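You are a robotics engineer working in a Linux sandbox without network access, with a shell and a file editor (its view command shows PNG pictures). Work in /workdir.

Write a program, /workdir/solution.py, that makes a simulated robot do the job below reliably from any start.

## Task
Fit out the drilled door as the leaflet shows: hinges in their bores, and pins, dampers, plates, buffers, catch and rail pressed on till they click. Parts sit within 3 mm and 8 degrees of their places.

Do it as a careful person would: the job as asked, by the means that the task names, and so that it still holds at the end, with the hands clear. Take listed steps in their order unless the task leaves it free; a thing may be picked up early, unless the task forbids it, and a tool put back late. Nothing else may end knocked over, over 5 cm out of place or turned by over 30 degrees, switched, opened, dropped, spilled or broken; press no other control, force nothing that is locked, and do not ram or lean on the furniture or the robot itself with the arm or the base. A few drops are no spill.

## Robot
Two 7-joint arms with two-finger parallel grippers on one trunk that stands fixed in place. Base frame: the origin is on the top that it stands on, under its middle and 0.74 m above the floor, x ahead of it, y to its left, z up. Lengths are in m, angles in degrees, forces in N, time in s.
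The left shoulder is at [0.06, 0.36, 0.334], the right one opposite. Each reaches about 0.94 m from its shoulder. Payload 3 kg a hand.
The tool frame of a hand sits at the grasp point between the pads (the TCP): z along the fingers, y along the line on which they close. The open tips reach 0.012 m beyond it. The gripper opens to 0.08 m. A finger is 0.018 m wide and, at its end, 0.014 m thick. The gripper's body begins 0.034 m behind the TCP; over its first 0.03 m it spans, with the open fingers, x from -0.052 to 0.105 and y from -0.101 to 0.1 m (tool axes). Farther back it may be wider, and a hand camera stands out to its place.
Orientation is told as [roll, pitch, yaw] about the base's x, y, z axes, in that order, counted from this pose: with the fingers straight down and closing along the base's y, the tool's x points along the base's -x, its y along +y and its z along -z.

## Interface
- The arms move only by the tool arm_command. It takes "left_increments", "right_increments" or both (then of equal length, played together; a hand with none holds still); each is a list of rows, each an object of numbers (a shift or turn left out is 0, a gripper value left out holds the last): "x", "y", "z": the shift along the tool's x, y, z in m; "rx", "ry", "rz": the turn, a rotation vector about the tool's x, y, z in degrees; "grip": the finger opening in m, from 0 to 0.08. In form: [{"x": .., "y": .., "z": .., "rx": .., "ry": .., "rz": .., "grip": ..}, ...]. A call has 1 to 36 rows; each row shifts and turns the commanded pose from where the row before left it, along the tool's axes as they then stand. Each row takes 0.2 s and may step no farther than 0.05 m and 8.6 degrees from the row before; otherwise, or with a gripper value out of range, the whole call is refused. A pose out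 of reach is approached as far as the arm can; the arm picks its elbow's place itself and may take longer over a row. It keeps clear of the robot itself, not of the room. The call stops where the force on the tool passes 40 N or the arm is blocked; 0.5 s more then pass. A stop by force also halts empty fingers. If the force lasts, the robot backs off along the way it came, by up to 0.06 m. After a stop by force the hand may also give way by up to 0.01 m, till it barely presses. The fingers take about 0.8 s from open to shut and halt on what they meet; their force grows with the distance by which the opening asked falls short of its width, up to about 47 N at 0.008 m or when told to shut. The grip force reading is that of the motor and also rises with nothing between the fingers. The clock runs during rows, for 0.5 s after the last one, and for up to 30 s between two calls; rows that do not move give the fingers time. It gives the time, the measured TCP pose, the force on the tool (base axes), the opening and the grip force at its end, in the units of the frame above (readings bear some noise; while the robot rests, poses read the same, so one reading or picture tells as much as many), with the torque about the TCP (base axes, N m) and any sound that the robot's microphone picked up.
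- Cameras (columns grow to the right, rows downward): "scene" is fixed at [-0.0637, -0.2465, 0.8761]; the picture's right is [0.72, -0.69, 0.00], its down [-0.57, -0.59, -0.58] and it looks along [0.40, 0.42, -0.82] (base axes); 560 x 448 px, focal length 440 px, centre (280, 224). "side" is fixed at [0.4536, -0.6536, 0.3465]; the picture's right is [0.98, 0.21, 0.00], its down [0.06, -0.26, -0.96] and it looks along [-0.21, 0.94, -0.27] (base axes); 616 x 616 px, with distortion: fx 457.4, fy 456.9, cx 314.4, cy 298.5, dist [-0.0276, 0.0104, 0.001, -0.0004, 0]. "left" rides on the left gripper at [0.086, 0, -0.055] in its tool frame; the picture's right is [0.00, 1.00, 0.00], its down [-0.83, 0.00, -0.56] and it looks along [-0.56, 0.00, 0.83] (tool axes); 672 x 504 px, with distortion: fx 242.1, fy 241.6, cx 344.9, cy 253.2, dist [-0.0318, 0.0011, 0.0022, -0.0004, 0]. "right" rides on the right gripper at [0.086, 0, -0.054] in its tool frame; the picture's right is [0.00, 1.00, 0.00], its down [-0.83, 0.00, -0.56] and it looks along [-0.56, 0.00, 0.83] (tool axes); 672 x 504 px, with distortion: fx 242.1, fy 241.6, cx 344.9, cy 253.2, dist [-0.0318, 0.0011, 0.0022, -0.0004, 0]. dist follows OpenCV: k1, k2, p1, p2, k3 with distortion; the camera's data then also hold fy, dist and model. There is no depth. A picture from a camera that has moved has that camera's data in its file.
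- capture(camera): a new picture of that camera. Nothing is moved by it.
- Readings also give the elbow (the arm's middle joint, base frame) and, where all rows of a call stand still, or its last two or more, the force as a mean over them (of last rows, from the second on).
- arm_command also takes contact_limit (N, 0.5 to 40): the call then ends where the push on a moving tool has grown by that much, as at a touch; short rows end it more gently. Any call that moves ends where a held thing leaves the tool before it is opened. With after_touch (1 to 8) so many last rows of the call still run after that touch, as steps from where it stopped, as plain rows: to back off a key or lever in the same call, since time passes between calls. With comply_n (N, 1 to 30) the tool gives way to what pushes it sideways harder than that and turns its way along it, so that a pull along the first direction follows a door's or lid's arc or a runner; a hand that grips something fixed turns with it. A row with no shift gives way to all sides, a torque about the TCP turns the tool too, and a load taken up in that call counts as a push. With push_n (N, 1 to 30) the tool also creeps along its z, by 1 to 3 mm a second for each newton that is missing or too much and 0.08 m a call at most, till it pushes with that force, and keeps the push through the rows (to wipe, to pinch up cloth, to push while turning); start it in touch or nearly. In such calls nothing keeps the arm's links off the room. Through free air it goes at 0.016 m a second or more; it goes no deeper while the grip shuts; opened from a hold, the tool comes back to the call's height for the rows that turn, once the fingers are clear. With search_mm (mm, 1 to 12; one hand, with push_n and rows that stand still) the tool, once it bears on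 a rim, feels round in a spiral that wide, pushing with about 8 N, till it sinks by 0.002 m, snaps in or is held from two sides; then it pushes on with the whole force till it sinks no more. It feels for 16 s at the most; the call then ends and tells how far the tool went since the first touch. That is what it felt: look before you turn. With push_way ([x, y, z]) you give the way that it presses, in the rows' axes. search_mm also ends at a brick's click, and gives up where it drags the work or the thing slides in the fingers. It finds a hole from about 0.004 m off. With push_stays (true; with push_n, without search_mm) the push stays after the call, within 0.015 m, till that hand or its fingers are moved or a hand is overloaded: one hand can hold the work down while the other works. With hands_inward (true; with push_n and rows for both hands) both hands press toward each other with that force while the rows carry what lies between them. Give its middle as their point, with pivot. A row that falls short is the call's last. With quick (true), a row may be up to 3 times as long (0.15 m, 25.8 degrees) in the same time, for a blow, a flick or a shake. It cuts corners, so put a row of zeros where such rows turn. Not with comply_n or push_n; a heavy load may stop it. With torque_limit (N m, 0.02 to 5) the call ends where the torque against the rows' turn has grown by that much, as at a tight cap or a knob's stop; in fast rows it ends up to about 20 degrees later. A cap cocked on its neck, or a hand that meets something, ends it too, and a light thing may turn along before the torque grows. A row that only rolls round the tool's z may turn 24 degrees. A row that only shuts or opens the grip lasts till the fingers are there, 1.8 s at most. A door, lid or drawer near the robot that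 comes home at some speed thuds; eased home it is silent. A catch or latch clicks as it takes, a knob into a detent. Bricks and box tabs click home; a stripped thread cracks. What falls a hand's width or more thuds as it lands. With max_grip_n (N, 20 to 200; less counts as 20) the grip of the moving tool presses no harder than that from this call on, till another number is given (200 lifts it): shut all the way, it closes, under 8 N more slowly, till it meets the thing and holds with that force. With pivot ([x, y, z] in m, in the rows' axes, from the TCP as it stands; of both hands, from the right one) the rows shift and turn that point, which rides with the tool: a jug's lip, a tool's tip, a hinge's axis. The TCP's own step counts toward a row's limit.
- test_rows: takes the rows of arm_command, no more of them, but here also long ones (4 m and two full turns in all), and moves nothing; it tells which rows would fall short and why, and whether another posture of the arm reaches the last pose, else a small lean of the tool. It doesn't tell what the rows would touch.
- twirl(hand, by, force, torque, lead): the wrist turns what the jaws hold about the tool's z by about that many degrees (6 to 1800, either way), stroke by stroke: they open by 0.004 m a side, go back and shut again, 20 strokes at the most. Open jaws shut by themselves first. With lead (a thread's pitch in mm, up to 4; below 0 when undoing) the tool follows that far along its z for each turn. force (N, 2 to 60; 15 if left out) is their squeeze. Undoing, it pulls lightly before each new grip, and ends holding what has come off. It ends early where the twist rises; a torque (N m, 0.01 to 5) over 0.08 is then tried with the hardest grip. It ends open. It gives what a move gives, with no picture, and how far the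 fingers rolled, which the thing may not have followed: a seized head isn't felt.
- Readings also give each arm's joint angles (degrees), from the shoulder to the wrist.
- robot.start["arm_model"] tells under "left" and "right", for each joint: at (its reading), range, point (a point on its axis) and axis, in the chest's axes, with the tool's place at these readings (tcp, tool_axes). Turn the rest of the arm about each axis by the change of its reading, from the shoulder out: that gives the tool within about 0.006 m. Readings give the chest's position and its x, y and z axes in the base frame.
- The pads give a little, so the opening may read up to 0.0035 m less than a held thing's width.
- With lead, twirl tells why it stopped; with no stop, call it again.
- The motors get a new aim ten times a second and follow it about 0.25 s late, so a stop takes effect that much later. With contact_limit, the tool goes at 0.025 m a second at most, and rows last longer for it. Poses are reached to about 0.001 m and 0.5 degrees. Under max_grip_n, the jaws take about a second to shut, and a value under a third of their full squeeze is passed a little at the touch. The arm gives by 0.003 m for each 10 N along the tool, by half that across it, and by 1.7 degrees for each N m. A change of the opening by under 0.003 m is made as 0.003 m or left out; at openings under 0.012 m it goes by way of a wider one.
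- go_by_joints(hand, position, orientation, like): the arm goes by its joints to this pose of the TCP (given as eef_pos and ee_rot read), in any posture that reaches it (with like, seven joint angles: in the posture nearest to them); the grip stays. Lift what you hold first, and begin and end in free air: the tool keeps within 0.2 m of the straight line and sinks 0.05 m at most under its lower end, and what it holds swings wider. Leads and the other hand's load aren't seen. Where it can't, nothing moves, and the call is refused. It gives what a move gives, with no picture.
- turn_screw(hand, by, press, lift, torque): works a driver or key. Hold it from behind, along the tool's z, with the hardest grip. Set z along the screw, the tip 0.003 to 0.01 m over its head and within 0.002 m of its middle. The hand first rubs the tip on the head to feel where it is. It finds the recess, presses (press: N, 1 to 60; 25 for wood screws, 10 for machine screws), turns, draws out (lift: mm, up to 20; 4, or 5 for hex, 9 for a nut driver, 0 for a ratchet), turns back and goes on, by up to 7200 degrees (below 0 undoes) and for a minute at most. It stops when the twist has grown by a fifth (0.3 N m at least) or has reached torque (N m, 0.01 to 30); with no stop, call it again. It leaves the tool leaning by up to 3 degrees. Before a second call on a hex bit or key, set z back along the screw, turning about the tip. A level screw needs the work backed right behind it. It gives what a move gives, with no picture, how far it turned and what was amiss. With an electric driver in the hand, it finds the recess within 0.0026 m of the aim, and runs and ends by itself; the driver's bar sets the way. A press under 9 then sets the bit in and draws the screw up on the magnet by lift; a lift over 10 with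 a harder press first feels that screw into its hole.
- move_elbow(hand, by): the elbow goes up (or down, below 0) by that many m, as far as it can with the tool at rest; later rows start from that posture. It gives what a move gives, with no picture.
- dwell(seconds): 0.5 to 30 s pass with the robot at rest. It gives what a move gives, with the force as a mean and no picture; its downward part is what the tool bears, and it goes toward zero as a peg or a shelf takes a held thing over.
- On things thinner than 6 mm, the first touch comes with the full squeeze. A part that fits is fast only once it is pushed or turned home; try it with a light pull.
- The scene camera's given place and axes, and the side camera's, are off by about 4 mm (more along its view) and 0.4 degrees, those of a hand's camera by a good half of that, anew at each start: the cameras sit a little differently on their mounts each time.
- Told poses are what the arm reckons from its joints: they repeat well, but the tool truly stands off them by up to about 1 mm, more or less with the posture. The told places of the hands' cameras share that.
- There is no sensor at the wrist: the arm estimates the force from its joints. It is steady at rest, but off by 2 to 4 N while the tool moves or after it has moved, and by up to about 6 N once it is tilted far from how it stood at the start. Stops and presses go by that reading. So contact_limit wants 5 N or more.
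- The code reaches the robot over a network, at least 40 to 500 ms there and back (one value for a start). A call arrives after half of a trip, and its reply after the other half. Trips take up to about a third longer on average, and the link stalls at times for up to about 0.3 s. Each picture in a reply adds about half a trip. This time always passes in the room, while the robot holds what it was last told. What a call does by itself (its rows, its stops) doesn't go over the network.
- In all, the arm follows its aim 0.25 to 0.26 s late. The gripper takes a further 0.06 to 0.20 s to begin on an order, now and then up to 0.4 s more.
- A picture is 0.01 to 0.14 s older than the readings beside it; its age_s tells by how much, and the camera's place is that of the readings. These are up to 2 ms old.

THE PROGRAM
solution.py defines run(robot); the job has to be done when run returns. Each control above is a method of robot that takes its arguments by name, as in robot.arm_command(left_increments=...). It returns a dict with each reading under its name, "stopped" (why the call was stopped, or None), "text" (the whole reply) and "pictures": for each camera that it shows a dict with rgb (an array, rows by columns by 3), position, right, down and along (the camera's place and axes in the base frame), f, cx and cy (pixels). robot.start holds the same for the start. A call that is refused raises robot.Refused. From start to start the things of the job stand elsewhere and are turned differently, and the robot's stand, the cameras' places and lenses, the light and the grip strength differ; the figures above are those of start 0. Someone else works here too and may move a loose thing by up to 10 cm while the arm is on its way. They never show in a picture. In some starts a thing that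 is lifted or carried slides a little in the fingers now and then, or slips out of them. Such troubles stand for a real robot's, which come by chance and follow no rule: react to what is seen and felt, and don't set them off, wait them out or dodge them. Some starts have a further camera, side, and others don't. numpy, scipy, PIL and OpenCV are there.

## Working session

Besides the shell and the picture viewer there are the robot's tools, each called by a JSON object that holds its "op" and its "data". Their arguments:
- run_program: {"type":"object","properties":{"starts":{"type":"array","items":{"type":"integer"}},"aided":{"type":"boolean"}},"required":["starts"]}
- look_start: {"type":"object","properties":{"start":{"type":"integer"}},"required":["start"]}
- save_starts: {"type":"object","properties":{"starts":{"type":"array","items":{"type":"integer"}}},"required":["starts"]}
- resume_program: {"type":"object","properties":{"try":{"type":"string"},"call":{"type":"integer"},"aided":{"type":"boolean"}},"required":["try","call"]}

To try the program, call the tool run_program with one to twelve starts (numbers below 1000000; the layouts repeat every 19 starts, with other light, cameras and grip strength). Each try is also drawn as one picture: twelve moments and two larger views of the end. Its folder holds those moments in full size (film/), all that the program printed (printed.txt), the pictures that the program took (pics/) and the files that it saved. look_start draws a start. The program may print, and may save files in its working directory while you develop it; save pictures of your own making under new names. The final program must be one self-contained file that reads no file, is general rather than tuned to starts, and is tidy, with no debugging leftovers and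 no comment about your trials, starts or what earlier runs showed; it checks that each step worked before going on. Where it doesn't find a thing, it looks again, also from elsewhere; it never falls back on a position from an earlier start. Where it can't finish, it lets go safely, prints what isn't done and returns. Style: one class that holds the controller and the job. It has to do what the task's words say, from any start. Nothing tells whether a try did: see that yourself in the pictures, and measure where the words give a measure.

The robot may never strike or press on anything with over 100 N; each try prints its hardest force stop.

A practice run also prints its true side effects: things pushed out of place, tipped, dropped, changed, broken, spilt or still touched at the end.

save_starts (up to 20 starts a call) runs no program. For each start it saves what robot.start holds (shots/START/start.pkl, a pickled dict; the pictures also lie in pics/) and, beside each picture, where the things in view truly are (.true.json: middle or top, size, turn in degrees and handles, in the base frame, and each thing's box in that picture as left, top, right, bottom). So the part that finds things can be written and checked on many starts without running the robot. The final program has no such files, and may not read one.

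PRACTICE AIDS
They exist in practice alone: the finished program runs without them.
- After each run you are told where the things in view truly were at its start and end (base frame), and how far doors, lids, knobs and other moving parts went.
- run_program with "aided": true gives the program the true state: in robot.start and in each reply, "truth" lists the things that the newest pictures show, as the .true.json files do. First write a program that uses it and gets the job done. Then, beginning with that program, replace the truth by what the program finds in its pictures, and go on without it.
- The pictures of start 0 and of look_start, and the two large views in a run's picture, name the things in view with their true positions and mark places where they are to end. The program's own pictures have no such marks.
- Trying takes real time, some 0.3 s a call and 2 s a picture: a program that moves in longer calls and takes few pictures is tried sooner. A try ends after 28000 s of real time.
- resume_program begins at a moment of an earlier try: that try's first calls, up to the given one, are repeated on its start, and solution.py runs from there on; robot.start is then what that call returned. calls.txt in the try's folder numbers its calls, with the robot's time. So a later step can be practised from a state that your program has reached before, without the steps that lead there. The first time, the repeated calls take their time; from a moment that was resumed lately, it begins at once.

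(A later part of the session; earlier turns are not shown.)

```bash
cd /workdir/dev/src; sed -n 1,440p d_ctl.py
```

```text
from c_vis import *

# ---------------------------------------------------------------- the controller and the job

CAMERA = at(86, 0, -55) @ turn(Y, -34) @ turn(Z, 90)
STAND_OFF, HOVER = 35, 14


def ceiling(height):
    """The space under a height, for the arms to keep out of while it is not known what stands there."""
    return box(0, 900, -1000, 1000, 0, height)


def tilt(poses):
    """How far the tools point away from straight down."""
    return np.degrees(np.arccos(np.clip(-poses[..., 2, 2], -1, 1)))


def crowding(gap, least, scale):
    """The cost of coming this close to something."""
    return np.where(gap > least, 3 * np.exp((least - np.maximum(gap, least)) / scale), np.inf)


def centre(thing):
    return put(thing.pose, thing.shape.middle)


class DoorFitter:
    def __init__(self, robot):
        self.robot = robot
        self.random = np.random.default_rng(0)
        self.arms, self.fixed = [], [TABLE, *TRUNK]
        for name, model in robot.start["arm_model"].items():
            sign = np.sign(model["axis"][0][2])
            shoulder = 1000 * np.add(robot.start["chest position"], model["point"][1])
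            self.arms.append(Record(name=name, signs=np.array([sign, 1] * 3 + [sign]), limits=np.array(model["range"]),
                                    shoulder=shoulder, side=np.sign(shoulder[1]), correction=np.eye(4), load=None,
                                    parked=np.array([-45, -30, 0, 141, 0, 69, 0.0])))
            foot = shift(shoulder * [1, 1, 0])
            self.fixed += [cylinder(66, 0, 280, foot), cylinder(98, 0, 150, foot), box(-160, -40, -95, 95, 0, 120, foot)]
        self.unknown = ceiling(290)
        self.board = self.door = self.leaflet = None
        self.parts, self.mislaid, self.doubts = [], [], []
        self.seats = [Record(shape=form, pose=pose, part=None, done=False) for form, pose in SEATS]
        self.door_in_doubt = False
        self.clicks = self.snags = 0
        self.note(robot.start)

    # ------------------------------------------------------------ what is where

    def things(self, *but):
        return [thing for thing in (self.board, self.door, self.leaflet, *self.parts)
                if thing and not any(thing is one for one in but)]

    def scenery(self, *but):
        return np.concatenate([self.fixed] + [place(thing.pose, thing.shape.solids) for thing in self.things(*but)])

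    def supports(self):
        return np.concatenate([[TABLE]] + [place(thing.pose, thing.shape.solids) for thing in (self.board, self.door)])

    def other(self, arm):
        return self.arms[arm is self.arms[0]]

    def body(self, arm):
        upper, lower, _ = arm_solids(arm, arm.joints)
        return np.concatenate([upper, lower, place(arm.pose, hand_solids(arm.opening))])

    def add_part(self, form, pose, score):
        self.parts.append(Record(shape=form, pose=pose, rating=score, seat=None, tries=0, moves=0))
        self.log("found", form.name, centre(self.parts[-1]), score)
        return self.parts[-1]

    def relocate(self, thing, pose):
        for part in self.parts if thing is self.door else ():
            if part.seat:
                part.pose = pose @ inv(thing.pose) @ part.pose
        thing.pose = pose

    def lose(self, part):
        """Forgets a part and marks the place for a new look."""
        self.parts = [one for one in self.parts if one is not part]
        self.mislaid.append(centre(part) * [1, 1, 0])
        if part.seat:
            part.seat.part = None

    def note(self, reply):
        for arm in self.arms:
            roll, pitch, yaw = reply[arm.name + "_ee_rot"]
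            pose = (shift(1000 * np.array(reply[arm.name + "_eef_pos"]))
                    @ turn(Z, yaw) @ turn(Y, pitch) @ turn(X, roll) @ DOWN)
            if arm.load:
                arm.load.pose = pose @ inv(arm.pose) @ arm.load.pose
            arm.pose = pose
            arm.joints = np.array(reply[arm.name + "_joint angles"])
            arm.opening = 1000 * reply[arm.name + "_finger_gap"]
            arm.force = np.array(reply[arm.name + "_contact_force"])
        self.clicks += sum(row.count("snap") + row.count("click") for row in reply["text"].splitlines()
                           if row.startswith("heard"))
        for arm in self.arms:
            if arm.load and arm.opening < 1.5:
                part, arm.load = arm.load, None
                self.lose(part)
                raise Setback("the %s has slipped away" % part.shape.name)
        return reply

    # ------------------------------------------------------------ moving

    def command(self, arm, rows, **options):
        return self.note(self.robot.arm_command(**{arm.name + "_increments": rows}, **options))

    def glide(self, arm, goal, step=15, **options):
        """Moves the tool in a straight line; tells whether the move ran to its end."""
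        change = inv(arm.pose) @ goal
        spin = turn_vector(change)
        count = int(max(norm(change[:3, 3]) / step, norm(spin) / 6)) + 1
        rows = [dict(zip(("x", "y", "z", "rx", "ry", "rz"),
                         np.r_[put(turn(spin, -i / count), change[:3, 3]) / 1000 / count, spin / count].tolist()))
                for i in range(count)]
        return not self.command(arm, rows, **options)["stopped"]

    def steer(self, arm, goal):
        """Brings the tool precisely to a pose close by, through free air."""
        for tolerance in 0.4, 0.6, 0.8:
            self.glide(arm, goal)
            if norm((arm.pose - goal)[:2, 3]) < tolerance:
                return
        if norm((arm.pose - goal)[:3, 3]) > 2:
            raise Setback("the hand does not get where it should")

    def lift(self, arm, height):
        if height > 0:
            self.glide(arm, at(z=height) @ arm.pose)

    def grip(self, arm, opening):
        self.command(arm, [{"grip": float(min(opening, 80)) / 1000}])

    def spread(self, arm):
        """Opens the fingers out of the camera's view, well above the table."""
        if arm.opening < 70:
            self.lift(arm, 115 - arm.pose[2, 3])
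            self.grip(arm, 80)

    def carried(self, arm):
        """The solids of the hand and its load, in the tool's frame."""
        load = [place(inv(arm.pose) @ arm.load.pose, arm.load.shape.solids)] if arm.load else []
        return np.concatenate([hand_solids(arm.opening), *load])

    def gateway(self, arm, pose, like):
        """Where a free, straight way up from a tool pose leaves the low space, and the joint angles there."""
        carried = self.carried(arm)
        depth = -clearance(place(pose, carried), self.unknown)
        if not 0 < depth < 150:
            return pose, None
        slants = np.vstack([Z, unit(Z / 10 - pose[:3, 2]), (turn(Z, np.arange(0, 360, 45)) @ turn(Y, 20))[:, :3, 2]])
        trails = shift(np.linspace(0, slants * (depth + 4) / np.maximum(slants[:, 2:], 0.6), 9, axis=1)) @ pose
        gaps = clearance(place(trails, carried), [*self.scenery(arm.load), *self.body(self.other(arm))])
        joints, cost = best_postures(arm, trails[:, -1], like, pull=0.03)
        cost += 3 * np.exp(-gaps[:, 1:].min(1) / 4) + 3 * np.exp(-gaps[:, -1] / 8) + 5 * (1 - slants[:, 2])
        return trails[cost.argmin(), -1], joints[cost.argmin()] if np.isfinite(cost.min()) else None

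    def room(self, arm, joints):
        """The clearance of the arm and its load at each of these joint angles: from things and from the unknown."""
        upper, lower, tool = arm_solids(arm, joints)
        lower, partner = np.concatenate([lower, place(tool, self.carried(arm))], 1), self.body(self.other(arm))
        known = clearance(lower, np.concatenate([self.scenery(arm.load), partner]))
        return np.array([np.minimum(known, clearance(upper, partner)), clearance(lower, self.unknown)])

    def passable(self, arm, start, end):
        """Whether the direct way keeps well clear of things, and leaves and enters the low space steeply."""
        joints = np.linspace(start, end, int(abs(end - start).max() / 1.5) + 4)
        spots, room = arm_frames(arm, joints)[-1][:, :2, 3], self.room(arm, joints)
        needed = [room[:, [i]] + [norm(joints - joints[i], axis=1) / 2, 2 * norm(spots - spots[i], axis=1) - 30]
                  for i in (0, -1)]
        return (room > np.minimum(np.minimum(*needed), [[20], [0]]) - 1.5).all()

    def route(self, arm, goal):
        """Joint angles to pass through on a free and low way to the goal, or None."""
        if self.passable(arm, arm.joints, goal):
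            return [goal]
        ends = np.array([arm.joints, goal])
        tools = arm_frames(arm, ends)[-1]
        raised = combine(shift(np.outer([25, 50, 80, 120, 200], Z)), tools)
        backed = (tools @ shift(np.outer([40, 100], -Z))[:, None]).reshape(-1, 4, 4)
        spots = self.random.uniform([250, -350, 120], [480, 350, 400], (60, 3)) + arm.shoulder * Y / 2
        aloft = shift(spots) @ turn(Z, self.random.uniform(-150, 150, 60)) @ DOWN
        between = np.linspace(*ends, 7)[1:-1].repeat(8, 0) + self.random.normal(0, 8, (40, 7))
        arched = arm_frames(arm, between)[-1]
        arched[:, 2, 3] = np.maximum(arched[:, 2, 3], self.random.uniform(130, 330, 40))
        nodes, cost = best_postures(arm, np.concatenate([raised, backed, aloft, arched]),
                                    np.concatenate([np.tile(ends, (37, 1)), between]), pull=0.05)
        nodes = nodes[np.isfinite(cost)]
        nodes = np.concatenate([ends, nodes[(self.room(arm, nodes).T > [10, 0]).all(1)]])
        toll = 15 + arm_frames(arm, nodes)[-1][:, 2, 3] / (4 if arm.load else 20)
        queue, reached = [(0, 0, [0])], set()
        while queue:
            _, spent, path = heapq.heappop(queue)
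            if path[-1] in reached or len(path) > 1 and not self.passable(arm, *nodes[path[-2:]]):
                continue
            if path[-1] == 1:
                return list(nodes[path[1:]])
            reached.add(path[-1])
            for i in set(range(len(nodes))) - reached if len(path) < 6 else ():
                total = spent + norm(nodes[i] - nodes[path[-1]]) + toll[i] * (i != 1)
                heapq.heappush(queue, (total + norm(nodes[i] - goal), total, path + [i]))

    def swing(self, arm, goal):
        """Goes straight to these joint angles in short legs; tells whether it arrived."""
        for joints in np.linspace(arm.joints, goal, int(abs(goal - arm.joints)[:6].max() / 45) + 2)[1:]:
            tool = arm_frames(arm, joints)[-1]
            angles = Rotation.from_matrix((tool @ DOWN)[:3, :3]).as_euler("xyz", degrees=True)
            try:
                reply = self.note(self.robot.go_by_joints(hand=arm.name, position=(tool[:3, 3] / 1000).tolist(),
                                                          orientation=angles.tolist(), like=joints.tolist()))
            except self.robot.Refused:
                return False
            if reply["stopped"] or abs(arm.joints - joints).max() > 40:
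                return False
        return True

    def travel(self, arm, goal):
        """Goes to these joint angles round all that is known; tells whether it arrived."""
        way_out, joints = self.gateway(arm, arm.pose, arm.joints)
        if joints is not None:
            self.glide(arm, way_out, step=20)
        route = self.route(arm, goal)
        return bool(route) and all(self.swing(arm, joints) for joints in route)

    def go_to(self, arm, pose, like=None):
        joints, cost = best_postures(arm, pose[None], *((arm.joints, 0) if like is None else (like, 0.1)))
        entry = self.gateway(arm, pose, joints[0])[1]
        if not (np.isfinite(cost[0]) and any(self.travel(arm, joints[0] if entry is None else entry) for _ in range(2))
                and (entry is None or self.glide(arm, pose))):
            raise Setback("no free way for the %s arm" % arm.name)

    def go_near(self, arm, pose, like):
        """Goes straight to a pose if that is a small, free step, and else by way of the open space."""
        change = inv(arm.pose) @ pose
        trail = arm.pose @ shift(np.linspace(0, change[:3, 3], 8)) @ turn(np.linspace(0, turn_vector(change), 8))
        gaps = clearance(place(trail, self.carried(arm)), self.scenery(arm.load))
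        if norm(change[:3, 3]) > 45 or abs(like - arm.joints).max() > 50 or gaps.min() < min(gaps[0], gaps[-1], 6) - 1:
            self.go_to(arm, pose, like)
        else:
            self.glide(arm, pose)

    def park(self, arm):
        if abs(arm.joints - arm.parked).max() > 10:
            self.go_to(arm, arm_frames(arm, arm.parked)[-1], arm.parked)

    # ------------------------------------------------------------ looking

    def capture(self, arm):
        picture = self.robot.capture(camera=arm.name)["pictures"][arm.name]
        own = self.body(arm)
        own = own[norm(own[:, :3, 3] - put(arm.pose, CAMERA[:3, 3]), axis=1) > 50]
        return make_view(picture, arm.correction, np.concatenate([own, self.body(self.other(arm))]))

    def observe(self, arm, points, distance, count, target=None):
        """Takes pictures that show the points from about that distance and from different sides."""
        screens = np.concatenate([self.scenery(target), self.body(self.other(arm))])
        views, draw, size = [], self.random.uniform, 300
        while len(views) < count and size < 3000:
            tools = turn(Z, draw(-180, 180, size)) @ DOWN @ turn(Y, draw(-25, 45, size)) @ turn(X, draw(-20, 20, size))
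            bearing = unit(np.c_[draw(-0.5, 0.5, size), draw(-0.45, 0.1, size), np.ones(size)])
            aim = put(CAMERA, bearing * distance * draw(0.9, 1.1 + size / 3000, (size, 1)))
            tools = shift(self.random.choice(points, size)) @ tools @ shift(-aim)
            hands = place(tools, hand_solids(arm.opening))
            tools = tools[(clearance(hands, screens) >= 20) & (clearance(hands, self.unknown) > 2)]
            joints, cost = best_postures(arm, tools, arm.joints, pull=0.008)
            local = put(inv(tools @ CAMERA), points)
            worth = (abs(local[..., 0]) < 1.1 * local[..., 2]) & (abs(local[..., 1] / local[..., 2] + 0.35) < 0.55)
            worth = worth * np.minimum(1, distance / norm(local, axis=2)) ** 2
            eyes = (tools @ CAMERA)[:, None, :3, 3] + 0 * points
            for view in views:
                alike = (unit(eyes - points) * unit(view.pose[:3, 3] - points)).sum(2)
                near = np.minimum(1, distance / norm(view.pose[:3, 3] - points, axis=1)) ** 2
                worth *= 1 - in_sight(view, points, screens) * near * (0.4 + 0.55 * np.exp(4 * (alike - 1)))
            for i in np.nonzero(np.isfinite(cost))[0]:
                worth[i] *= ~blocked(points, eyes[i], screens)
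            cost -= 3 * np.log(worth.mean(1) + 1e-9)
            order = np.argsort(cost)[:40]
            order = order[cost[order] < 40]
            if any(self.travel(arm, joints[i]) for i in order[self.room(arm, joints[order])[0] > 12][:4]):
                views.append(self.capture(arm))
            else:
                size *= 3
        if not views:
            raise Setback("no place to look from")
        return views

    def close_views(self, arm, part, count):
        """Pictures of a part from near by, without the edges of other things."""
        views = self.observe(arm, centre(part) + grid(6, 6, 6).reshape(-1, 3)[::2] + 3 * Z, 150, count, part)
        return [without(view, self.things(part), self.scenery()) for view in views]

    def refit(self, thing, views, slack=(3, 3, 0.3, 0.02, 0.02, 1), sigmas=(4, 3, 2, 1.5, 1, 0.8), axes=np.eye(4)):
        """Corrects a thing's pose by these views; tells whether they show it there."""
        pose, matched, visible = fit(thing.shape, thing.pose, views, self.scenery(thing), slack, sigmas, axes)
        self.log("refit", thing.shape.name, (pose - thing.pose)[:3, 3], turn_vector(pose @ inv(thing.pose)), matched, visible)
        if matched <= (0.6 if thing is self.door else 0.25) * visible:
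            return False
        self.relocate(thing, pose)
        return True

    def find_workplace(self):
        """Finds the board, the door and the leaflet from above."""
        for arm in self.arms:
            self.lift(arm, 350 - arm.pose[2, 3])
        views = []
        for x, y in ((330, 150), (390, 0), (360, 300)):
            for arm in self.arms:
                self.park(self.other(arm))
                self.go_to(arm, at(x, y * arm.side, 380) @ DOWN)
                views.append(self.capture(arm))
            board = locate(BOARD, at(310, 0, 9), (72, 336), views, ())
            door = locate(DOOR, board[0] @ at(z=18), (48, 48), views, ())
            leaflet = locate(LEAFLET, board[0] @ at(170, 0, -9), (72, 120), views, ())
            self.log("workplace", [(pose[:3, 3], turn_vector(pose)[2].round(1), round(share, 2)) for pose, share in (board, door, leaflet)])
            if min(board[1], door[1], leaflet[1]) > 0.3:
                self.board, self.door, self.leaflet = (Record(shape=form, pose=found[0]) for form, found in (
                    (BOARD, board), (DOOR, door), (LEAFLET, leaflet)))
                self.unknown = ceiling(88)
                self.fixed += [box(-400, 600, 650 * side, 1100 * side, -9, 150, board[0]) for side in (1, -1)]
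                return
        raise Setback("the door is not to be seen")

    def calibrate(self, arm):
        """Learns how the camera sits on the hand, by turning the hand above the door."""
        self.park(self.other(arm))
        poses = combine(self.door.pose, shift(grid(20, 90, 20) + 105 * Z), turn(Z, np.arange(0, 360, 45)), DOWN)
        joints, cost = best_postures(arm, poses, arm.joints, pull=0)
        turns = np.repeat(joints[np.argsort(cost)[:60], None], 4, 1)
        turns[..., 6] = arm.limits[6].mean() + np.array([-130, -45, 45, 130])
        room = self.room(arm, turns.reshape(-1, 7))[0].reshape(-1, 4)
        views = [self.capture(arm) for joints in turns[(room > 15).sum(1).argmax()]
                 if self.room(arm, joints[None])[0, 0] > 15 and self.travel(arm, joints)]
        pose, matched, visible = fit(DOOR, self.door.pose, views, self.scenery(self.door), (20, 20, 0.001, 0.2, 0.2, 5),
                                     (6, 5, 4, 3, 2, 1.5, 1, 1, 0.8, 0.8), calibrate=True)
        if len(views) < 3 or matched < 0.4 * visible:
            raise Setback("the %s camera cannot be calibrated" % arm.name)
        arm.correction = inv(views[0].told) @ views[0].pose
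        self.door.pose = shift(pose[:3, 3]) @ turn(Z, turn_vector(pose)[2])
        self.log("calibrated", len(views), matched / visible, pose[:3, 3], turn_vector(pose), arm.correction[:3, 3], turn_vector(arm.correction) * 10)

    def survey(self, arm, middle, reach, count):
        """Looks over an area afresh and notes the loose parts in it."""
        self.park(self.other(arm))
        self.spread(arm)
        points = grid(*reach, 3) + middle
        points[..., 2] = floor(points.reshape(-1, 3), self.supports()).reshape(points.shape[:2]) + 7
        ground = clearance(place(shift(points), [cylinder(1, 0, 1)]),
                           [*self.fixed[1:], *place(self.leaflet.pose, LEAFLET.solids)], 8.0) > 6
        views = self.observe(arm, points[::14, ::14][ground[::14, ::14]] + 15 * Z, 250, count)
        for thing in self.board, self.door, self.leaflet:
            self.refit(thing, views, (3, 3, 0.001, 0.001, 0.001, 1))
        self.parts = [part for part in self.parts
                      if part.seat or (abs(centre(part) - middle)[:2] > np.subtract(reach, 15)).any()]
        self.find_rail(views)
        screens = self.scenery()
        views = [without(view, self.things(), screens) for view in views]
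        for rated, form, pose in discover(points, ground, views, self.supports(), screens):
            if all(clearance(place(pose, form.solids), place(part.pose, part.shape.solids)) > -1 for part in self.parts):
                self.add_part(form, pose, rated)

    def find_rail(self, views):
        if not any(part.shape is RAIL for part in self.parts):
            self.add_part(RAIL, self.board.pose @ at(0, -315, 5) @ turn(Z, 90), 0)

    def survey_table(self):
        for arm in self.arms:
            self.survey(arm, put(self.board.pose, [15, 275 * arm.side, 0]), (315, 300), 7)

    def handiest(self, spot):
        """The arm that is best placed to look at a spot; after setbacks, at times the other one."""
        arm = min(self.arms, key=lambda arm: abs(norm((spot - arm.shoulder)[:2]) - 450))
        return self.other(arm) if self.snags % 4 == 3 else arm

    def look_round(self):
        """Looks afresh at the place from which a part has gone."""
        spot = self.mislaid[-1]
        self.survey(self.handiest(spot), spot, (140, 140), 4)
        self.doubts.append(self.mislaid.pop())

    def find_door(self, arm):
        """Finds the door again from above."""
        self.park(self.other(arm))
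        views = self.observe(arm, put(self.door.pose, grid(110, 170, 55).reshape(-1, 3) + 2 * Z), 260, 3)
        if not self.refit(self.door, views, (5, 5, 0.001, 0.001, 0.001, 2)):
            pose, share = locate(DOOR, self.door.pose, (120, 120), views, ())
            if share < 0.3:
                raise Setback("the door is not to be seen")
            self.relocate(self.door, pose)
        self.door_in_doubt = False

    def inspect(self, arm, part):
        """Makes sure from close by what a loose part is and how it lies."""
        self.park(self.other(arm))
        self.spread(arm)
        views = self.close_views(arm, part, 3)
        if part.shape is RAIL:
            found = self.refit(part, views, (2, 2, 1, 1, 1, 1))
        else:
            readings = recognise(SMALL_PARTS, centre(part), views, self.supports(), self.scenery(part))
            self.log("inspect", part.shape.name, [(round(r), f.name, round(p[2, 2], 1)) for r, f, p in readings[:4]], put(readings[0][2], readings[0][1].middle))
            part.rating, form, pose = readings[0]
            found = part.rating > form.radius
            if found:
                part.shape, part.pose = form, settled(form, pose)
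        if not found:
            self.lose(part)
            raise Setback("the %s is not where it was" % part.shape.name)

    # ------------------------------------------------------------ planning

    def ways(self, arm, poses, grasps, part, rise, least=0.4, pull=0):
        """For each grasp, the easiest of the part's poses to use it at: cost, pose and joint angles.

        The hand has to be free to rise by so much and to back off along its fingers.
        """
        obstacles = self.scenery(part)
        tools, which = combine(poses, grasps["pose"]), np.tile(np.arange(len(grasps)), len(poses))
        alive = np.nonzero((tilt(tools) < 50) & (abs(tools[:, 2, 1]) < 0.45))[0]
        hands = hands_of(grasps)
        snug = clearance(place(tools[alive], hands[which[alive]]), obstacles, 4.0)
        alive, snug = alive[snug > least], snug[snug > least]
        tools, which = tools[alive], which[alive]
        gap = np.min([clearance(place(moved, hands[which]), obstacles, 7.0) for moved in (
            at(z=4) @ tools, at(z=rise / 2) @ tools, at(z=rise) @ tools, tools @ at(z=-STAND_OFF / 2),
            tools @ at(z=-STAND_OFF))], 0)
        joints, strain = best_postures(arm, tools, arm.joints, pull)
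        partner = arm_solids(self.other(arm), self.other(arm).parked)[0]
        found = Record(cost=np.full((len(poses), len(grasps)), np.inf), joints=np.zeros((len(poses), len(grasps), 7)))
        found.joints.reshape(-1, 7)[alive] = joints
        found.cost.flat[alive] = (grasps["cost"][which] + (tilt(tools) / 35) ** 2 + crowding(gap, least, 1.5) + strain
                                  + crowding(snug, least, 1) / 2 + self.random.uniform(0, self.snags, len(alive))
                                  + crowding(clearance(arm_solids(arm, joints)[1], [*obstacles, *partner], 40.0), 5, 10))
        best = found.cost.argmin(0), np.arange(len(grasps))
        return Record(cost=found.cost[best], poses=poses[best[0]], joints=found.joints[best])

    def target(self, seat):
        return self.door.pose @ seat.pose
```

```bash
cd /workdir/dev/src; sed -n 440,880p d_ctl.py
```

```text
        return self.door.pose @ seat.pose

    def fitting_costs(self, arm, part, seat):
        """How hard it is to fit the part with each of its grasps."""
        form = part.shape
        cost, fitting = np.full(len(form.grasps), np.inf), form.grasps["use"] == FITTING
        cost[fitting] = self.ways(arm, self.target(seat) @ form.symmetry, form.grasps[fitting], part,
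                                  form.travel + HOVER).cost
        return cost

    def meeting(self, giver, part, grasp, onward):
        """How to pass a part held by this grasp to the other hand, given the onward costs of that hand's grasps."""
        form, taker, draw = part.shape, self.other(giver), self.random.integers
        choices = np.repeat(np.argsort(onward)[:80], len(form.symmetry))
        choices = self.random.permutation(choices[np.isfinite(onward[choices])])[:500]
        takes = form.grasps[choices]
        takes["pose"] = form.symmetry[draw(len(form.symmetry), size=len(takes))] @ takes["pose"]
        hands = hands_of(takes, 4)
        giving = place(grasp["pose"], hand_solids(grasp["width"]))
        leaving = place(grasp["pose"] @ shift([0 * Z, -15 * Z]), hand_solids(grasp["width"] + SPREAD)).reshape(-1, 4, 4)
        gap = np.minimum(clearance(place(takes["pose"] @ at(z=-15), hands), giving, 8.0),
                         clearance(place(takes["pose"], hands), [*giving, *leaving], 8.0))
        cost = onward[choices] + crowding(gap, 1.2, 2)
        if not np.isfinite(cost).any():
            return Record(cost=np.inf)
        k = self.random.choice(np.argsort(cost)[:min(25, np.isfinite(cost).sum())], 4000)
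        spots = self.random.uniform([230, -120, 110], [400, 120, 220], (4000, 3))
        poses = shift(spots) @ turn(Rotation.random(4000, self.random).as_rotvec(degrees=True))
        gives, gets = poses @ grasp["pose"], poses @ takes["pose"][k]
        cost = (cost[k] + (tilt(gives) / 70) ** 2 + (tilt(gets) / 70) ** 2 + spots[:, 2] / 200
                + giver.side * (gives[:, 1, 2] - gets[:, 1, 2]) + 1.5)
        i = np.argsort(cost)[:400]
        (give_joints, give_strain), (get_joints, get_strain) = (
            best_postures(arm, tools[i], arm.joints, pull=0) for arm, tools in ((giver, gives), (taker, gets)))
        cost, plans = cost[i] + give_strain + get_strain, [Record(cost=np.inf)]
        for j in np.argsort(cost)[:min(40, np.isfinite(cost).sum())]:
            limbs = [np.concatenate(arm_solids(arm, joints[j])[:2]) for arm, joints in ((giver, give_joints), (taker, get_joints))]
            palms = [place(tools[i[j]], PALM) for tools in (gives, gets)]
            gap = min(clearance(limbs[0], [*limbs[1], *palms[1]], 60.0), clearance(limbs[1], palms[0], 60.0),
                      clearance(np.concatenate([limbs[0][3:], limbs[1][3:], *palms]), self.scenery(part), 60.0),
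                      clearance(np.concatenate(palms), self.unknown, 60.0) + 25)
            plans.append(Record(cost=cost[j] + crowding(gap, 20, 15), pose=poses[i[j]], grasp=takes[k[i[j]]],
                                give_joints=give_joints[j], get_joints=get_joints[j]))
        return min(plans, key=lambda plan: plan.cost)

    def drags(self, part):
        """Plans to draw a part under the fingertips to where there is more room round it."""
        edges, solids = put(part.pose, part.shape.edges[:, :3]), place(part.pose, part.shape.solids)
        top = edges[edges[:, 2] > edges[:, 2].max() - 1].mean(0)
        yaw, pitch, roll, x, y = self.random.uniform(-1, 1, (5, 8000)) * np.c_[[180, 25, 12, 6, 9]]
        tools = shift(top + Z) @ turn(Z, yaw) @ DOWN @ turn(Y, pitch) @ turn(X, roll) @ shift(np.c_[x, y, 0 * x - 12])
        tips = listed(inv(part.pose) @ tools, 0, 0, (x / 6) ** 2 + (y / 9) ** 2)
        hands = place(tools, hand_solids(0))
        tips = tips[np.argsort(tips["cost"] + crowding(clearance(hands, self.scenery(part), 7.0), 0.4, 2))[:200]]
        pulls = put(turn(Z, np.arange(0, 360, 10)), np.outer([25, 45, 70], X)).reshape(-1, 3)
        trails = place(shift(np.linspace(pulls / 5, pulls, 6, axis=1) + 3 * Z), solids)
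        below = floor(top[None], self.supports())
        free = (clearance(trails, self.scenery(part)).min(1) > 0) & (floor(top + pulls, self.supports()) == below)
        leeway = (clearance(trails[:, -1], self.fixed[1:], 120.0) / 3 - norm(pulls, axis=1) / 20
                  + clearance(trails[:, -1], [s for s in self.scenery(part) if s[2, 3] + s[3, 2] > below + 1], 25.0))
        plans = []
        for arm in self.arms:
            start = self.ways(arm, part.pose[None], tips, part, 30)
            for rank, i in enumerate(np.argsort(-leeway - 1000 * free)[:min(5, free.sum())]):
                cost = np.max([start.cost] + [self.ways(arm, shift([pulls[i] * share]) @ part.pose, tips, part, 30).cost
                                              for share in (0.5, 1)], 0)
                j = cost.argmin()
                plans.append(Record(cost=cost[j] + 22 + rank / 2 - 3 * part.tries, arm=arm, grasp=tips[j], use=DRAGGING,
                                    joints=start.joints[j], pull=pulls[i]))
        return plans

    def plan(self, part, seat):
        """Which arm takes a loose part and how: to fit it, to pass it on, or to bring it into the open."""
        form, plans = part.shape, []
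        onward = {arm.name: self.fitting_costs(arm, part, seat) for arm in self.arms}

        def picks(arm, poses, grasps):
            ways = self.ways(arm, poses, grasps, part, 60)
            grasps = grasps.copy()
            grasps["pose"] = inv(part.pose) @ ways.poses @ grasps["pose"]
            return ways.cost, grasps, ways.joints

        def consider(i, use, rest):
            plans.append(Record(cost=cost[i] + rest, arm=arm, grasp=grasps[i], use=use, joints=joints[i]))

        for arm in self.arms:
            cost, grasps, joints = picks(arm, part.pose @ form.symmetry, form.grasps)
            direct = (cost + onward[arm.name]).argmin()
            consider(direct, FITTING, onward[arm.name][direct])
            consider(cost.argmin(), MOVING, 17 + 10 * part.moves)
            left, theirs = cost.copy(), onward[self.other(arm).name]
            left[grasps["use"] == FITTING] += 2
            for _ in range(8):
                i = left.argmin()
                if left[i] + theirs.min() + 5 < min(plan.cost for plan in plans):
                    consider(i, PASSING, 2 + self.meeting(arm, part, grasps[i], theirs).cost)
                left += 2 * (norm(form.grasps["pose"] - form.grasps["pose"][i], axis=(1, 2)) < 8)
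                left[i] = np.inf
        if min(plan.cost for plan in plans) > 20:
            tight = tight_grasps(form, part.pose, self.scenery(part), self.random)
            for arm in self.arms if len(tight) else ():
                cost, grasps, joints = picks(arm, part.pose[None], tight)
                consider(cost.argmin(), MOVING, 18 + 10 * part.moves)
        if min(plan.cost for plan in plans) > 28 - 3 * part.tries:
            plans += self.drags(part)
        self.log("plans", form.name, [(p.arm.name[0], "MPFD"[p.use], round(float(p.cost), 1)) for p in plans if p.cost < 99])
        best = min(plans, key=lambda plan: plan.cost)
        if not np.isfinite(best.cost):
            raise Setback("no way to take the %s" % form.name)
        return best

    # ------------------------------------------------------------ handling

    def held(self, arm):
        """The grasp by which the arm holds its load now."""
        grasp = np.array([arm.grasp])
        grasp["pose"] = inv(arm.load.pose) @ arm.pose
        return grasp

    def approach(self, arm, part, grasp, joints):
        """Brings the open fingers to a part, after a last look at it; gives by what pose they miss it."""
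        hold = grasp["pose"]
        self.grip(arm, grasp["opening"])
        self.go_to(arm, part.pose @ hold @ at(z=-STAND_OFF), joints)
        before = centre(part)
        view = without(self.capture(arm), self.things(part), self.scenery())
        seen = self.refit(part, [view], (0.5, 0.5, 0.3, 0.3, 0.3, 1), (3, 2, 1.5, 1, 0.8))
        if not seen or norm(centre(part) - before) > 2.5:
            raise Setback("the %s has been moved" % part.shape.name)
        self.steer(arm, part.pose @ hold @ at(z=-14))
        self.glide(arm, part.pose @ hold @ at(z=0 if grasp["width"] else 5), step=2, contact_limit=6)
        self.log("reached", (inv(part.pose @ hold) @ arm.pose)[:3, 3], turn_vector(inv(part.pose @ hold) @ arm.pose))
        return inv(part.pose @ hold) @ arm.pose

    def take(self, arm, part, grasp, joints):
        """Closes the fingers on a part."""
        miss = self.approach(arm, part, grasp, joints)
        if norm(miss[:3, 3]) < 3.5:
            self.grip(arm, 0)
        error = arm.opening - grasp["width"] + 0.5
        if error > 2 or error < (0.4 * -grasp["width"] - 2 if grasp["use"] == MOVING else -2):
            self.withdraw(arm, grasp["opening"])
            raise Setback("the fingers do not close on the %s" % part.shape.name)
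        part.pose = arm.pose @ inv(grasp["pose"] @ shift(miss[:3, 3] * [1, 0, 1]) @ turn(turn_vector(miss) * Y))
        arm.load, arm.grasp = part, grasp

    def withdraw(self, arm, opening=None):
        """Lets go and backs off."""
        arm.load = None
        self.grip(arm, opening or arm.opening + SPREAD + 0.5)
        self.glide(arm, arm.pose @ at(z=-STAND_OFF), step=12)

    def drag(self, arm, part, plan):
        """Draws a part along under the shut fingertips."""
        self.approach(arm, part, plan.grasp, plan.joints)
        self.glide(arm, shift(plan.pull - 1.5 * Z) @ arm.pose, step=4, contact_limit=15)
        self.glide(arm, arm.pose @ at(z=-STAND_OFF), step=8)
        part.pose = shift(plan.pull / 2) @ part.pose
        self.lose(part)

    def choose(self, form):
        """The most promising loose part of a kind: well seen, not hemmed in, or in the way on the door."""
        loose = [part for part in self.parts if part.shape is form and not part.seat]

        def promise(part):
            near = [norm(centre(one) - centre(part)) for one in loose]
            doubts = sum(norm((centre(part) - spot)[:2]) < 15 for spot in self.doubts)
            on_door = (abs(put(inv(self.door.pose), centre(part)))[:2] < [110, 180]).all()
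            return min(part.rating / form.radius, 3) - part.tries - doubts - np.exp(-np.divide(near, 25)).sum() + 2 * on_door

        return max(loose, key=promise, default=None)

    def fetch(self, seat):
        """Picks up a part for the seat."""
        part = self.choose(seat.shape)
        if not part or part.tries > 3:
            self.survey_table()
            raise Setback("no %s within reach" % seat.shape.name)
        try:
            self.inspect(self.handiest(centre(part)), part)
            self.compare(part)
            if part.shape is not seat.shape:
                raise Setback("that is no %s" % seat.shape.name)
            plan = self.plan(part, seat)
            self.park(self.other(plan.arm))
            if plan.use == DRAGGING:
                return self.drag(plan.arm, part, plan)
            self.take(plan.arm, part, plan.grasp, plan.joints)
        except Setback:
            part.tries += 1
            raise
        part.next = plan.use
        self.glide(plan.arm, at(z=30) @ plan.arm.pose, step=5)

    def sight_load(self, arm):
        """Finds how the load sits between the pads, by the camera of the other hand."""
        part, viewer = arm.load, self.other(arm)
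        self.spread(viewer)
        views = self.close_views(viewer, part, 2)
        pivot = shift(centre(part))
        poses = pivot @ turn(arm.pose[:3, 1], np.arange(-24, 25, 6)) @ inv(pivot) @ part.pose
        shifts = grid(9, 9, 1.5).reshape(-1, 3) @ arm.pose[:3, [0, 2, 1]].T
        scores = sweep(part.shape, poses, shifts, views, self.scenery(part), 1.5)
        i, j = np.unravel_index(scores.argmax(), scores.shape)
        fits = [fit(part.shape, pose, views, self.scenery(part), (2, 2, 2, 1.5, 2.5, 1.5), axes=arm.pose)[0]
                for pose in (part.pose, shift(shifts[j]) @ poses[i])]
        ratings = [rating(part.shape, pose, views, self.scenery(part)) for pose in fits]
        best = int(ratings[1] > ratings[0] + 4)
        self.log("sighted", ratings, shifts[j], i - 4, (fits[best] - part.pose)[:3, 3], turn_vector(fits[best] @ inv(part.pose)))
        if ratings[best] < 0.4 * part.shape.radius:
            raise Setback("the %s is not seen between the fingers" % part.shape.name)
        part.pose = fits[best]

    def hand_over(self, giver, seat):
        """Passes the load to the other hand."""
        part, taker = giver.load, self.other(giver)
        onward = self.fitting_costs(taker, part, seat)
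        plan = self.meeting(giver, part, self.held(giver)[0], onward)
        if not np.isfinite(plan.cost):
            raise Setback("the hands cannot meet")
        self.park(taker)
        self.go_to(giver, plan.pose @ inv(part.pose) @ giver.pose, plan.give_joints)
        self.sight_load(giver)
        hand = place(part.pose @ plan.grasp["pose"], hand_solids(plan.grasp["opening"]))
        if clearance(hand, place(giver.pose, hand_solids(giver.opening))) < 0:
            raise Setback("the %s has slid in the fingers" % part.shape.name)
        self.take(taker, part, plan.grasp, plan.get_joints)
        part.next = FITTING
        self.withdraw(giver)

    def put_down(self, arm):
        """Lays the load on a free place of the door, where both hands can get at it."""
        part, form = arm.load, arm.load.shape
        self.park(self.other(arm))
        spots = put(self.door.pose, [[x, y, 0] for x in (25, -55) for y in (0, 30, -30, 110, -110)])
        free = clearance(place(shift(spots), [cylinder(form.radius, 1, 30)]), self.scenery(part, self.door, self.board), 40.0)
        spot = spots[(free - np.arange(len(spots)) + self.random.uniform(0, 5 * (part.moves + self.snags), len(spots))).argmax()]
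        rests = [poses for poses in resting_poses(form, spot, self.supports()) if poses[0, 2, 3] > spot[2] - 1]
        way = self.ways(arm, at(z=1.5) @ combine(np.concatenate(rests), form.symmetry), self.held(arm), part, 40, -1.5)
        if not np.isfinite(way.cost[0]):
            raise Setback("no place to lay the %s" % form.name)
        goal = way.poses[0] @ inv(part.pose) @ arm.pose
        self.go_to(arm, at(z=14) @ goal, way.joints[0])
        self.glide(arm, at(z=-6) @ goal, step=1, contact_limit=5)
        part.moves, part.tries = part.moves + 1, 0
        self.withdraw(arm)

    # ------------------------------------------------------------ fitting

    def push(self, arm, force):
        """Pushes straight down till a click is heard or the tool sinks no more."""
        clicks = self.clicks
        for _ in range(5):
            before = arm.pose[2, 3]
            self.command(arm, [{}] * 8, push_n=force, push_way=(-arm.pose[2, :3]).tolist())
            if self.clicks > clicks or before - arm.pose[2, 3] < 1:
                return

    def sight_door(self, arm):
        """Corrects the door's pose for this posture of the arm; gives the view."""
        view = self.capture(arm)
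        if not self.refit(self.door, [view], (3, 3, 1, 0.02, 0.02, 1)):
            self.door_in_doubt = True
            raise Setback("the door has been moved")
        return view

    def hold_over(self, arm, seat):
        """Brings the load precisely over its seat."""
        part, form = arm.load, seat.shape
        self.park(self.other(arm))
        way = self.ways(arm, self.target(seat) @ form.symmetry, self.held(arm), part, form.travel + HOVER, -1)
        if not np.isfinite(way.cost[0]):
            part.next = PASSING
            raise Setback("the %s cannot be fitted as it is held" % form.name)
        turned = inv(self.target(seat)) @ way.poses[0]

        def above(height):
            return at(z=form.travel + height) @ self.target(seat) @ turned @ inv(part.pose) @ arm.pose

        self.go_to(arm, above(HOVER), way.joints[0])
        before = put(part.pose, form.edges[:, :3])
        seen = self.refit(part, [self.sight_door(arm)], (0.5, 0.2, 0.5, 0.5, 2, 0.5), axes=arm.pose)
        if not seen or self.snags % 2 or norm(put(part.pose, form.edges[:, :3]) - before, axis=1).max() > 3:
            self.sight_load(arm)
            self.park(self.other(arm))
            if not np.isfinite(self.ways(arm, self.target(seat) @ turned[None], self.held(arm), part, HOVER, -2).cost[0]):
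                raise Setback("the %s has slid in the fingers" % form.name)
        self.compare(part)
        self.steer(arm, above(5))

    def insert(self, arm, seat):
        """Sets the load on its seat, pushes it in and lets go."""
        part, form = arm.load, seat.shape
        self.hold_over(arm, seat)
        clicks = self.clicks

        def height():
            return (part.pose - self.target(seat))[2, 3]

        def outside():
            return height() > form.travel - 3.5 and self.clicks == clicks

        self.glide(arm, shift((self.target(seat) - part.pose)[:3, 3] - 2 * Z) @ arm.pose, step=2, contact_limit=8)
        self.log("height", height(), "of", form.travel)
        if outside() and form.shaft:
            self.push(arm, 14)
        if outside():
            self.command(arm, [{}] * 3, push_n=12, search_mm=4, push_way=(-arm.pose[2, :3]).tolist())
            self.log("searched", height(), (part.pose - self.target(seat))[:2, 3])
        if not outside() and self.clicks == clicks and (form is not HINGE or height() > 1.5):
            self.push(arm, 12 if form is HINGE else 26)
        self.log("pushed", height(), (part.pose - self.target(seat))[:2, 3], self.clicks - clicks)
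        if height() > (2.5 if form is HINGE else form.travel - 5) and self.clicks == clicks:
            self.lift(arm, form.travel + HOVER - height())
            self.door_in_doubt = True
            raise Setback("the %s does not go in" % form.name)
        self.withdraw(arm)
        part.seat, seat.part, part.pose = seat, part, self.target(seat)
        seat.done = form is HINGE or self.clicks > clicks
        self.sight_door(arm)
        self.compare(part)
        self.log("SEATED", form.name, seat.done)

    def press(self, seat):
        """Presses a part that sits on its seat with the fingertips till it clicks."""
        part, form = seat.part, seat.shape
        ways = [self.ways(arm, part.pose @ form.symmetry, form.presses, part, 30, pull=0.015) for arm in self.arms]
        arm, way = min(zip(self.arms, ways), key=lambda pair: pair[1].cost.min())
        i, clicks = way.cost.argmin(), self.clicks
        if not np.isfinite(way.cost[i]):
            raise Setback("no way to press the %s" % form.name)
        relative = inv(part.pose) @ way.poses[i] @ form.presses["pose"][i]
        self.park(self.other(arm))
        self.grip(arm, form.presses["opening"][i])
        self.go_near(arm, at(z=max(form.travel, 20) + 5) @ part.pose @ relative, way.joints[i])
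        self.sight_door(arm)
        home = part.pose @ relative
        self.steer(arm, at(z=max(form.travel, 12) + 2) @ home)
        missing = self.glide(arm, at(z=-6) @ home, step=2, contact_limit=7) and self.clicks == clicks
        for force in 18, 30:
            if not missing and self.clicks == clicks:
                self.push(arm, force)
        if not missing and self.clicks == clicks:
            self.glide(arm, at(z=-8) @ arm.pose, step=1)
        height = (arm.pose - home)[2, 3]
        self.lift(arm, max(form.travel, 30))
        self.log("PRESSED", form.name, height, self.clicks - clicks, missing)
        seat.done = self.clicks > clicks or not missing and height < 0.8
        if missing:
            self.lose(part)
        if not seat.done:
            raise Setback("the %s does not click" % form.name)

    # ------------------------------------------------------------ the job

    def holder(self):
        return next((arm for arm in self.arms if arm.load), None)

    def advance(self, seat):
        """Does the next thing that brings a part home to the seat."""
        arm = self.holder()
        if self.door_in_doubt:
            self.find_door(arm or self.handiest(centre(self.door)))
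        elif self.mislaid and not arm:
            self.look_round()
        else:
            if seat.part:
                self.press(seat)
            elif not arm:
                self.fetch(seat)
            elif arm.load.next == FITTING:
                self.insert(arm, seat)
            elif arm.load.next == PASSING:
                self.hand_over(arm, seat)
            else:
                self.put_down(arm)
            self.snags = 0

    def fill(self, seat):
        """Works on a seat till its part is home, and changes the approach when setbacks recur."""
        for _ in range(40):
            try:
                self.advance(seat)
            except Setback as reason:
                self.snags += 1
                self.log("SETBACK", reason)
                if self.snags > 14:
                    raise
                if self.holder() and self.snags % 4 == 0:
                    part = self.holder().load
                    part.next = PASSING if part.next == MOVING else MOVING
            self.checkpoint()
            if seat.done:
                return
        raise Setback("the %s cannot be brought home" % seat.shape.name)

    def persist(self, action, *arguments):
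        for tries_left in 2, 1, 0:
            try:
                return action(*arguments)
            except Setback:
                if not tries_left:
                    raise

    def let_go(self, arm):
        """Lays down what the hand still holds, or at least lowers it till it bears."""
        try:
            self.persist(self.put_down, arm)
        except Setback:
            if arm.load:
                self.glide(arm, at(z=-min(arm.pose[2, 3], 170)) @ arm.pose, step=5, contact_limit=6)
                self.withdraw(arm)

    def run(self):
        try:
            self.persist(self.find_workplace)
            for arm in self.arms:
                self.persist(self.calibrate, arm)
            self.persist(self.survey_table)
            self.checkpoint()
            for seat in self.seats:
                self.fill(seat)
        except (Setback, self.robot.Refused) as reason:
            print("Stopped:", reason)
        self.finish()

    def finish(self):
        for action, arm in product((self.let_go, self.park), self.arms):
            try:
                if arm.load or action == self.park:
                    self.persist(action, arm)
            except (Setback, self.robot.Refused) as reason:
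                print("While clearing the hands:", reason)
        missing = [seat.shape.name for seat in self.seats if not seat.done]
        print("Not fitted: " + ", ".join(missing) if missing else "The door is fitted out.")


def run(robot):
    DoorFitter(robot).run()
```

```bash
cd /workdir/dev; cat job.py dv.py devkit.py; cat lg.sh
```

```text
from dv import *
import traceback
def main(robot,ck=None,order=None,pre=None):
    try:
        if not ck: return Dev(Spy(robot)).run()
        c=Dev.resume(Spy(robot),'/workdir/runs/'+ck); c.note(robot.start)
        if pre: pre(c)
        try:
            for i in order or range(14):
                if not c.seats[i].done: c.fill(c.seats[i])
        except Setback as e: print('Stopped',e)
        c.finish()
    except Exception: traceback.print_exc(file=sys.stdout)
"""dev subclass: logging and recording"""
from devkit import *
from d_ctl import *
import inspect as insp
NAMES={'cup hinge':HINGE,'hinge damper':DAMPER,'cross plate':PLATE,'locking pin':PIN,'door buffer':BUFFER,'catch button':CATCH,'glove rail':RAIL}
SH={f.name:f for f in SMALL_PARTS+(RAIL,BOARD,DOOR,LEAFLET)}
class Dev(DoorFitter):
    k=0; save=True
    def log(s,*a,dump=None):
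        s.robot.log('   ',*[round(float(x),2) if isinstance(x,np.floating) else x for x in a])
        if dump and s.save: pickle.dump(dump,open('d%03d.pkl'%s.k,'wb'))
    def capture(s,arm):
        r=s.robot.capture(camera=arm.name); s.k+=1
        own=s.body(arm); own=own[norm(own[:,:3,3]-put(arm.pose,CAMERA[:3,3]),axis=1)>50]
        scr=np.concatenate([own,s.body(s.other(arm))])
        tag='/'.join(f.function for f in insp.stack(0)[5:0:-1] if f.function not in('run','<listcomp>','observe','<module>','_run_code','_run_module_as_main','fill','advance'))
        pic=dict(r['pictures'][arm.name])
        if s.save:
            pickle.dump(dict(pic=pic,screens=scr,arm=arm.name,tag=tag,T=arm.pose,q=arm.joints,opening=arm.opening,truth=r.get('truth'),corr=arm.correction,
             things=[(t.shape.name,t.pose) for t in s.things()],load=arm.load and (arm.load.shape.name,arm.load.pose)),open('v%03d.pkl'%s.k,'wb'))
        s.robot.log('    view',s.k,tag)
        return make_view(pic,arm.correction,scr)
    def compare(s,part):
        T=[t for t in s.robot.truth or () if NAMES.get(t['name']) is part.shape]
        if T:
            t=min(T,key=lambda t:norm(np.array(t['centre'])*1000-centre(part)))
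            s.log('TRUTH',part.shape.name,np.array(t['centre'])*1000,'yaw',t['yaw'],'tilt',t['tilt'],'mine-true',centre(part)-np.array(t['centre'])*1000,'my tilt %.0f yaw %.0f'%(180-tilt(part.pose),np.degrees(np.arctan2(part.pose[1,0],part.pose[0,0]))-90))

    def checkpoint(s):
        if not s.save: return
        d={k:v for k,v in vars(s).items() if k!='robot'}
        with open('ck%04d.pkl'%s.robot.n,'wb') as f: P(f).dump(d)
        s.robot.log('    CHECKPOINT',s.robot.n)
    @classmethod
    def resume(cls,robot,path):
        s=cls.__new__(cls); s.__dict__.update(U(open(path,'rb')).load()); s.robot=robot; robot.n=int(path[-8:-4]); return s
class P(pickle.Pickler):
    def persistent_id(s,o): return o.name if isinstance(o,Record) and hasattr(o,'edges') else None
class U(pickle.Unpickler):
    def persistent_load(s,n): return SH[n]
"""dev only: logging robot proxy"""
import sys,time,pickle,json,os; sys.path.insert(0,'/workdir/dev/src')
import numpy as np
np.set_printoptions(precision=1,suppress=True,linewidth=200)
class Spy:
    def __init__(s,robot):
        s._r=robot; s.start=robot.start; s.Refused=robot.Refused; s.f=open('log.txt','w'); s.t0=time.time(); s.n=0; s.npic=0; s.truth=robot.start.get('truth'); s.last=robot.start
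    def log(s,*a):
        print(*[round(x,2) if isinstance(x,float) else x for x in a],file=s.f,flush=True)
    def __getattr__(s,name):
        fn=getattr(s._r,name)
        def call(**kw):
            s.n+=1
            try: r=fn(**kw)
            except s.Refused as e:
                s.n-=1; s.log('#-',name,'REFUSED',e,{k:(np.round(v,3).tolist() if isinstance(v,list) and not isinstance(v[0],dict) else v) for k,v in kw.items()}); raise
            if 'truth' in r: s.truth=r['truth']
            if name=='capture':
                s.npic+=1; return r
            if name=='test_rows':
                s.log('#%d'%s.n,name,r['text']); return r
            s.last=r
            h=kw.get('hand') or ('right' if 'right_increments' in kw else 'left')
            rows=kw.get(h+'_increments',[])
            d=np.array([sum(w.get(k,0) for w in rows)*1000 for k in 'xyz'])
            opt={k:(np.round(v,2).tolist() if k=='push_way' else v) for k,v in kw.items() if k not in ('hand','position','orientation','like',h+'_increments')}
            extra=[l for l in r['text'].split('\n') if not l.startswith(('left_','right_','chest','time','left j','right j'))]
            extra=' | '.join(extra).replace("the force on the tool changed by as much as was asked; the commanded pose now lies on the row's line, as far along as the tool got",'TOUCH')
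            p=np.array(r[h+'_eef_pos'])*1000
            if name=='go_by_joints': what='J err %s dq %.0f'%(p-np.array(kw['position'])*1000,abs(np.array(kw['like'])-r[h+'_joint angles']).max())
            else: what='%s x%d %s %s'%(d,len(rows),[round(w['grip']*1000,1) for w in rows if 'grip' in w][:1] or '',opt or '')
            s.log('#%d t%.0f w%.0f'%(s.n,r['time'],time.time()-s.t0),h[0].upper(),what,'->',p,np.round(r[h+'_ee_rot'],1),'F',np.array(r[h+'_contact_force']),'gap %.1f'%(r[h+'_finger_gap']*1000),'q',np.round(r[h+'_joint angles']).astype(int).tolist(),extra)
            return r
        return call
#!/bin/bash
# lg.sh run [from call] [to call]: compact log
awk -v a=${2:-0} -v b=${3:-99999} '/^#[0-9]/{n=substr($1,2)+0} n>=a&&n<=b' /workdir/runs/$1*/log.txt | sed -e "s,stops so far[^|]*,," -e 's/ q \[[^]]*\]//' -e 's/np.float64//g' -e 's/  */ /g' -e 's/\[ /[/g' -e 's/head pan, tilt: \[[^]]*\]//' -e 's/stopped in row/row/' -e 's/ w[0-9]* / /' -e "s/'contact_limit'/cl/" | cut -c1-${W:-190}
```

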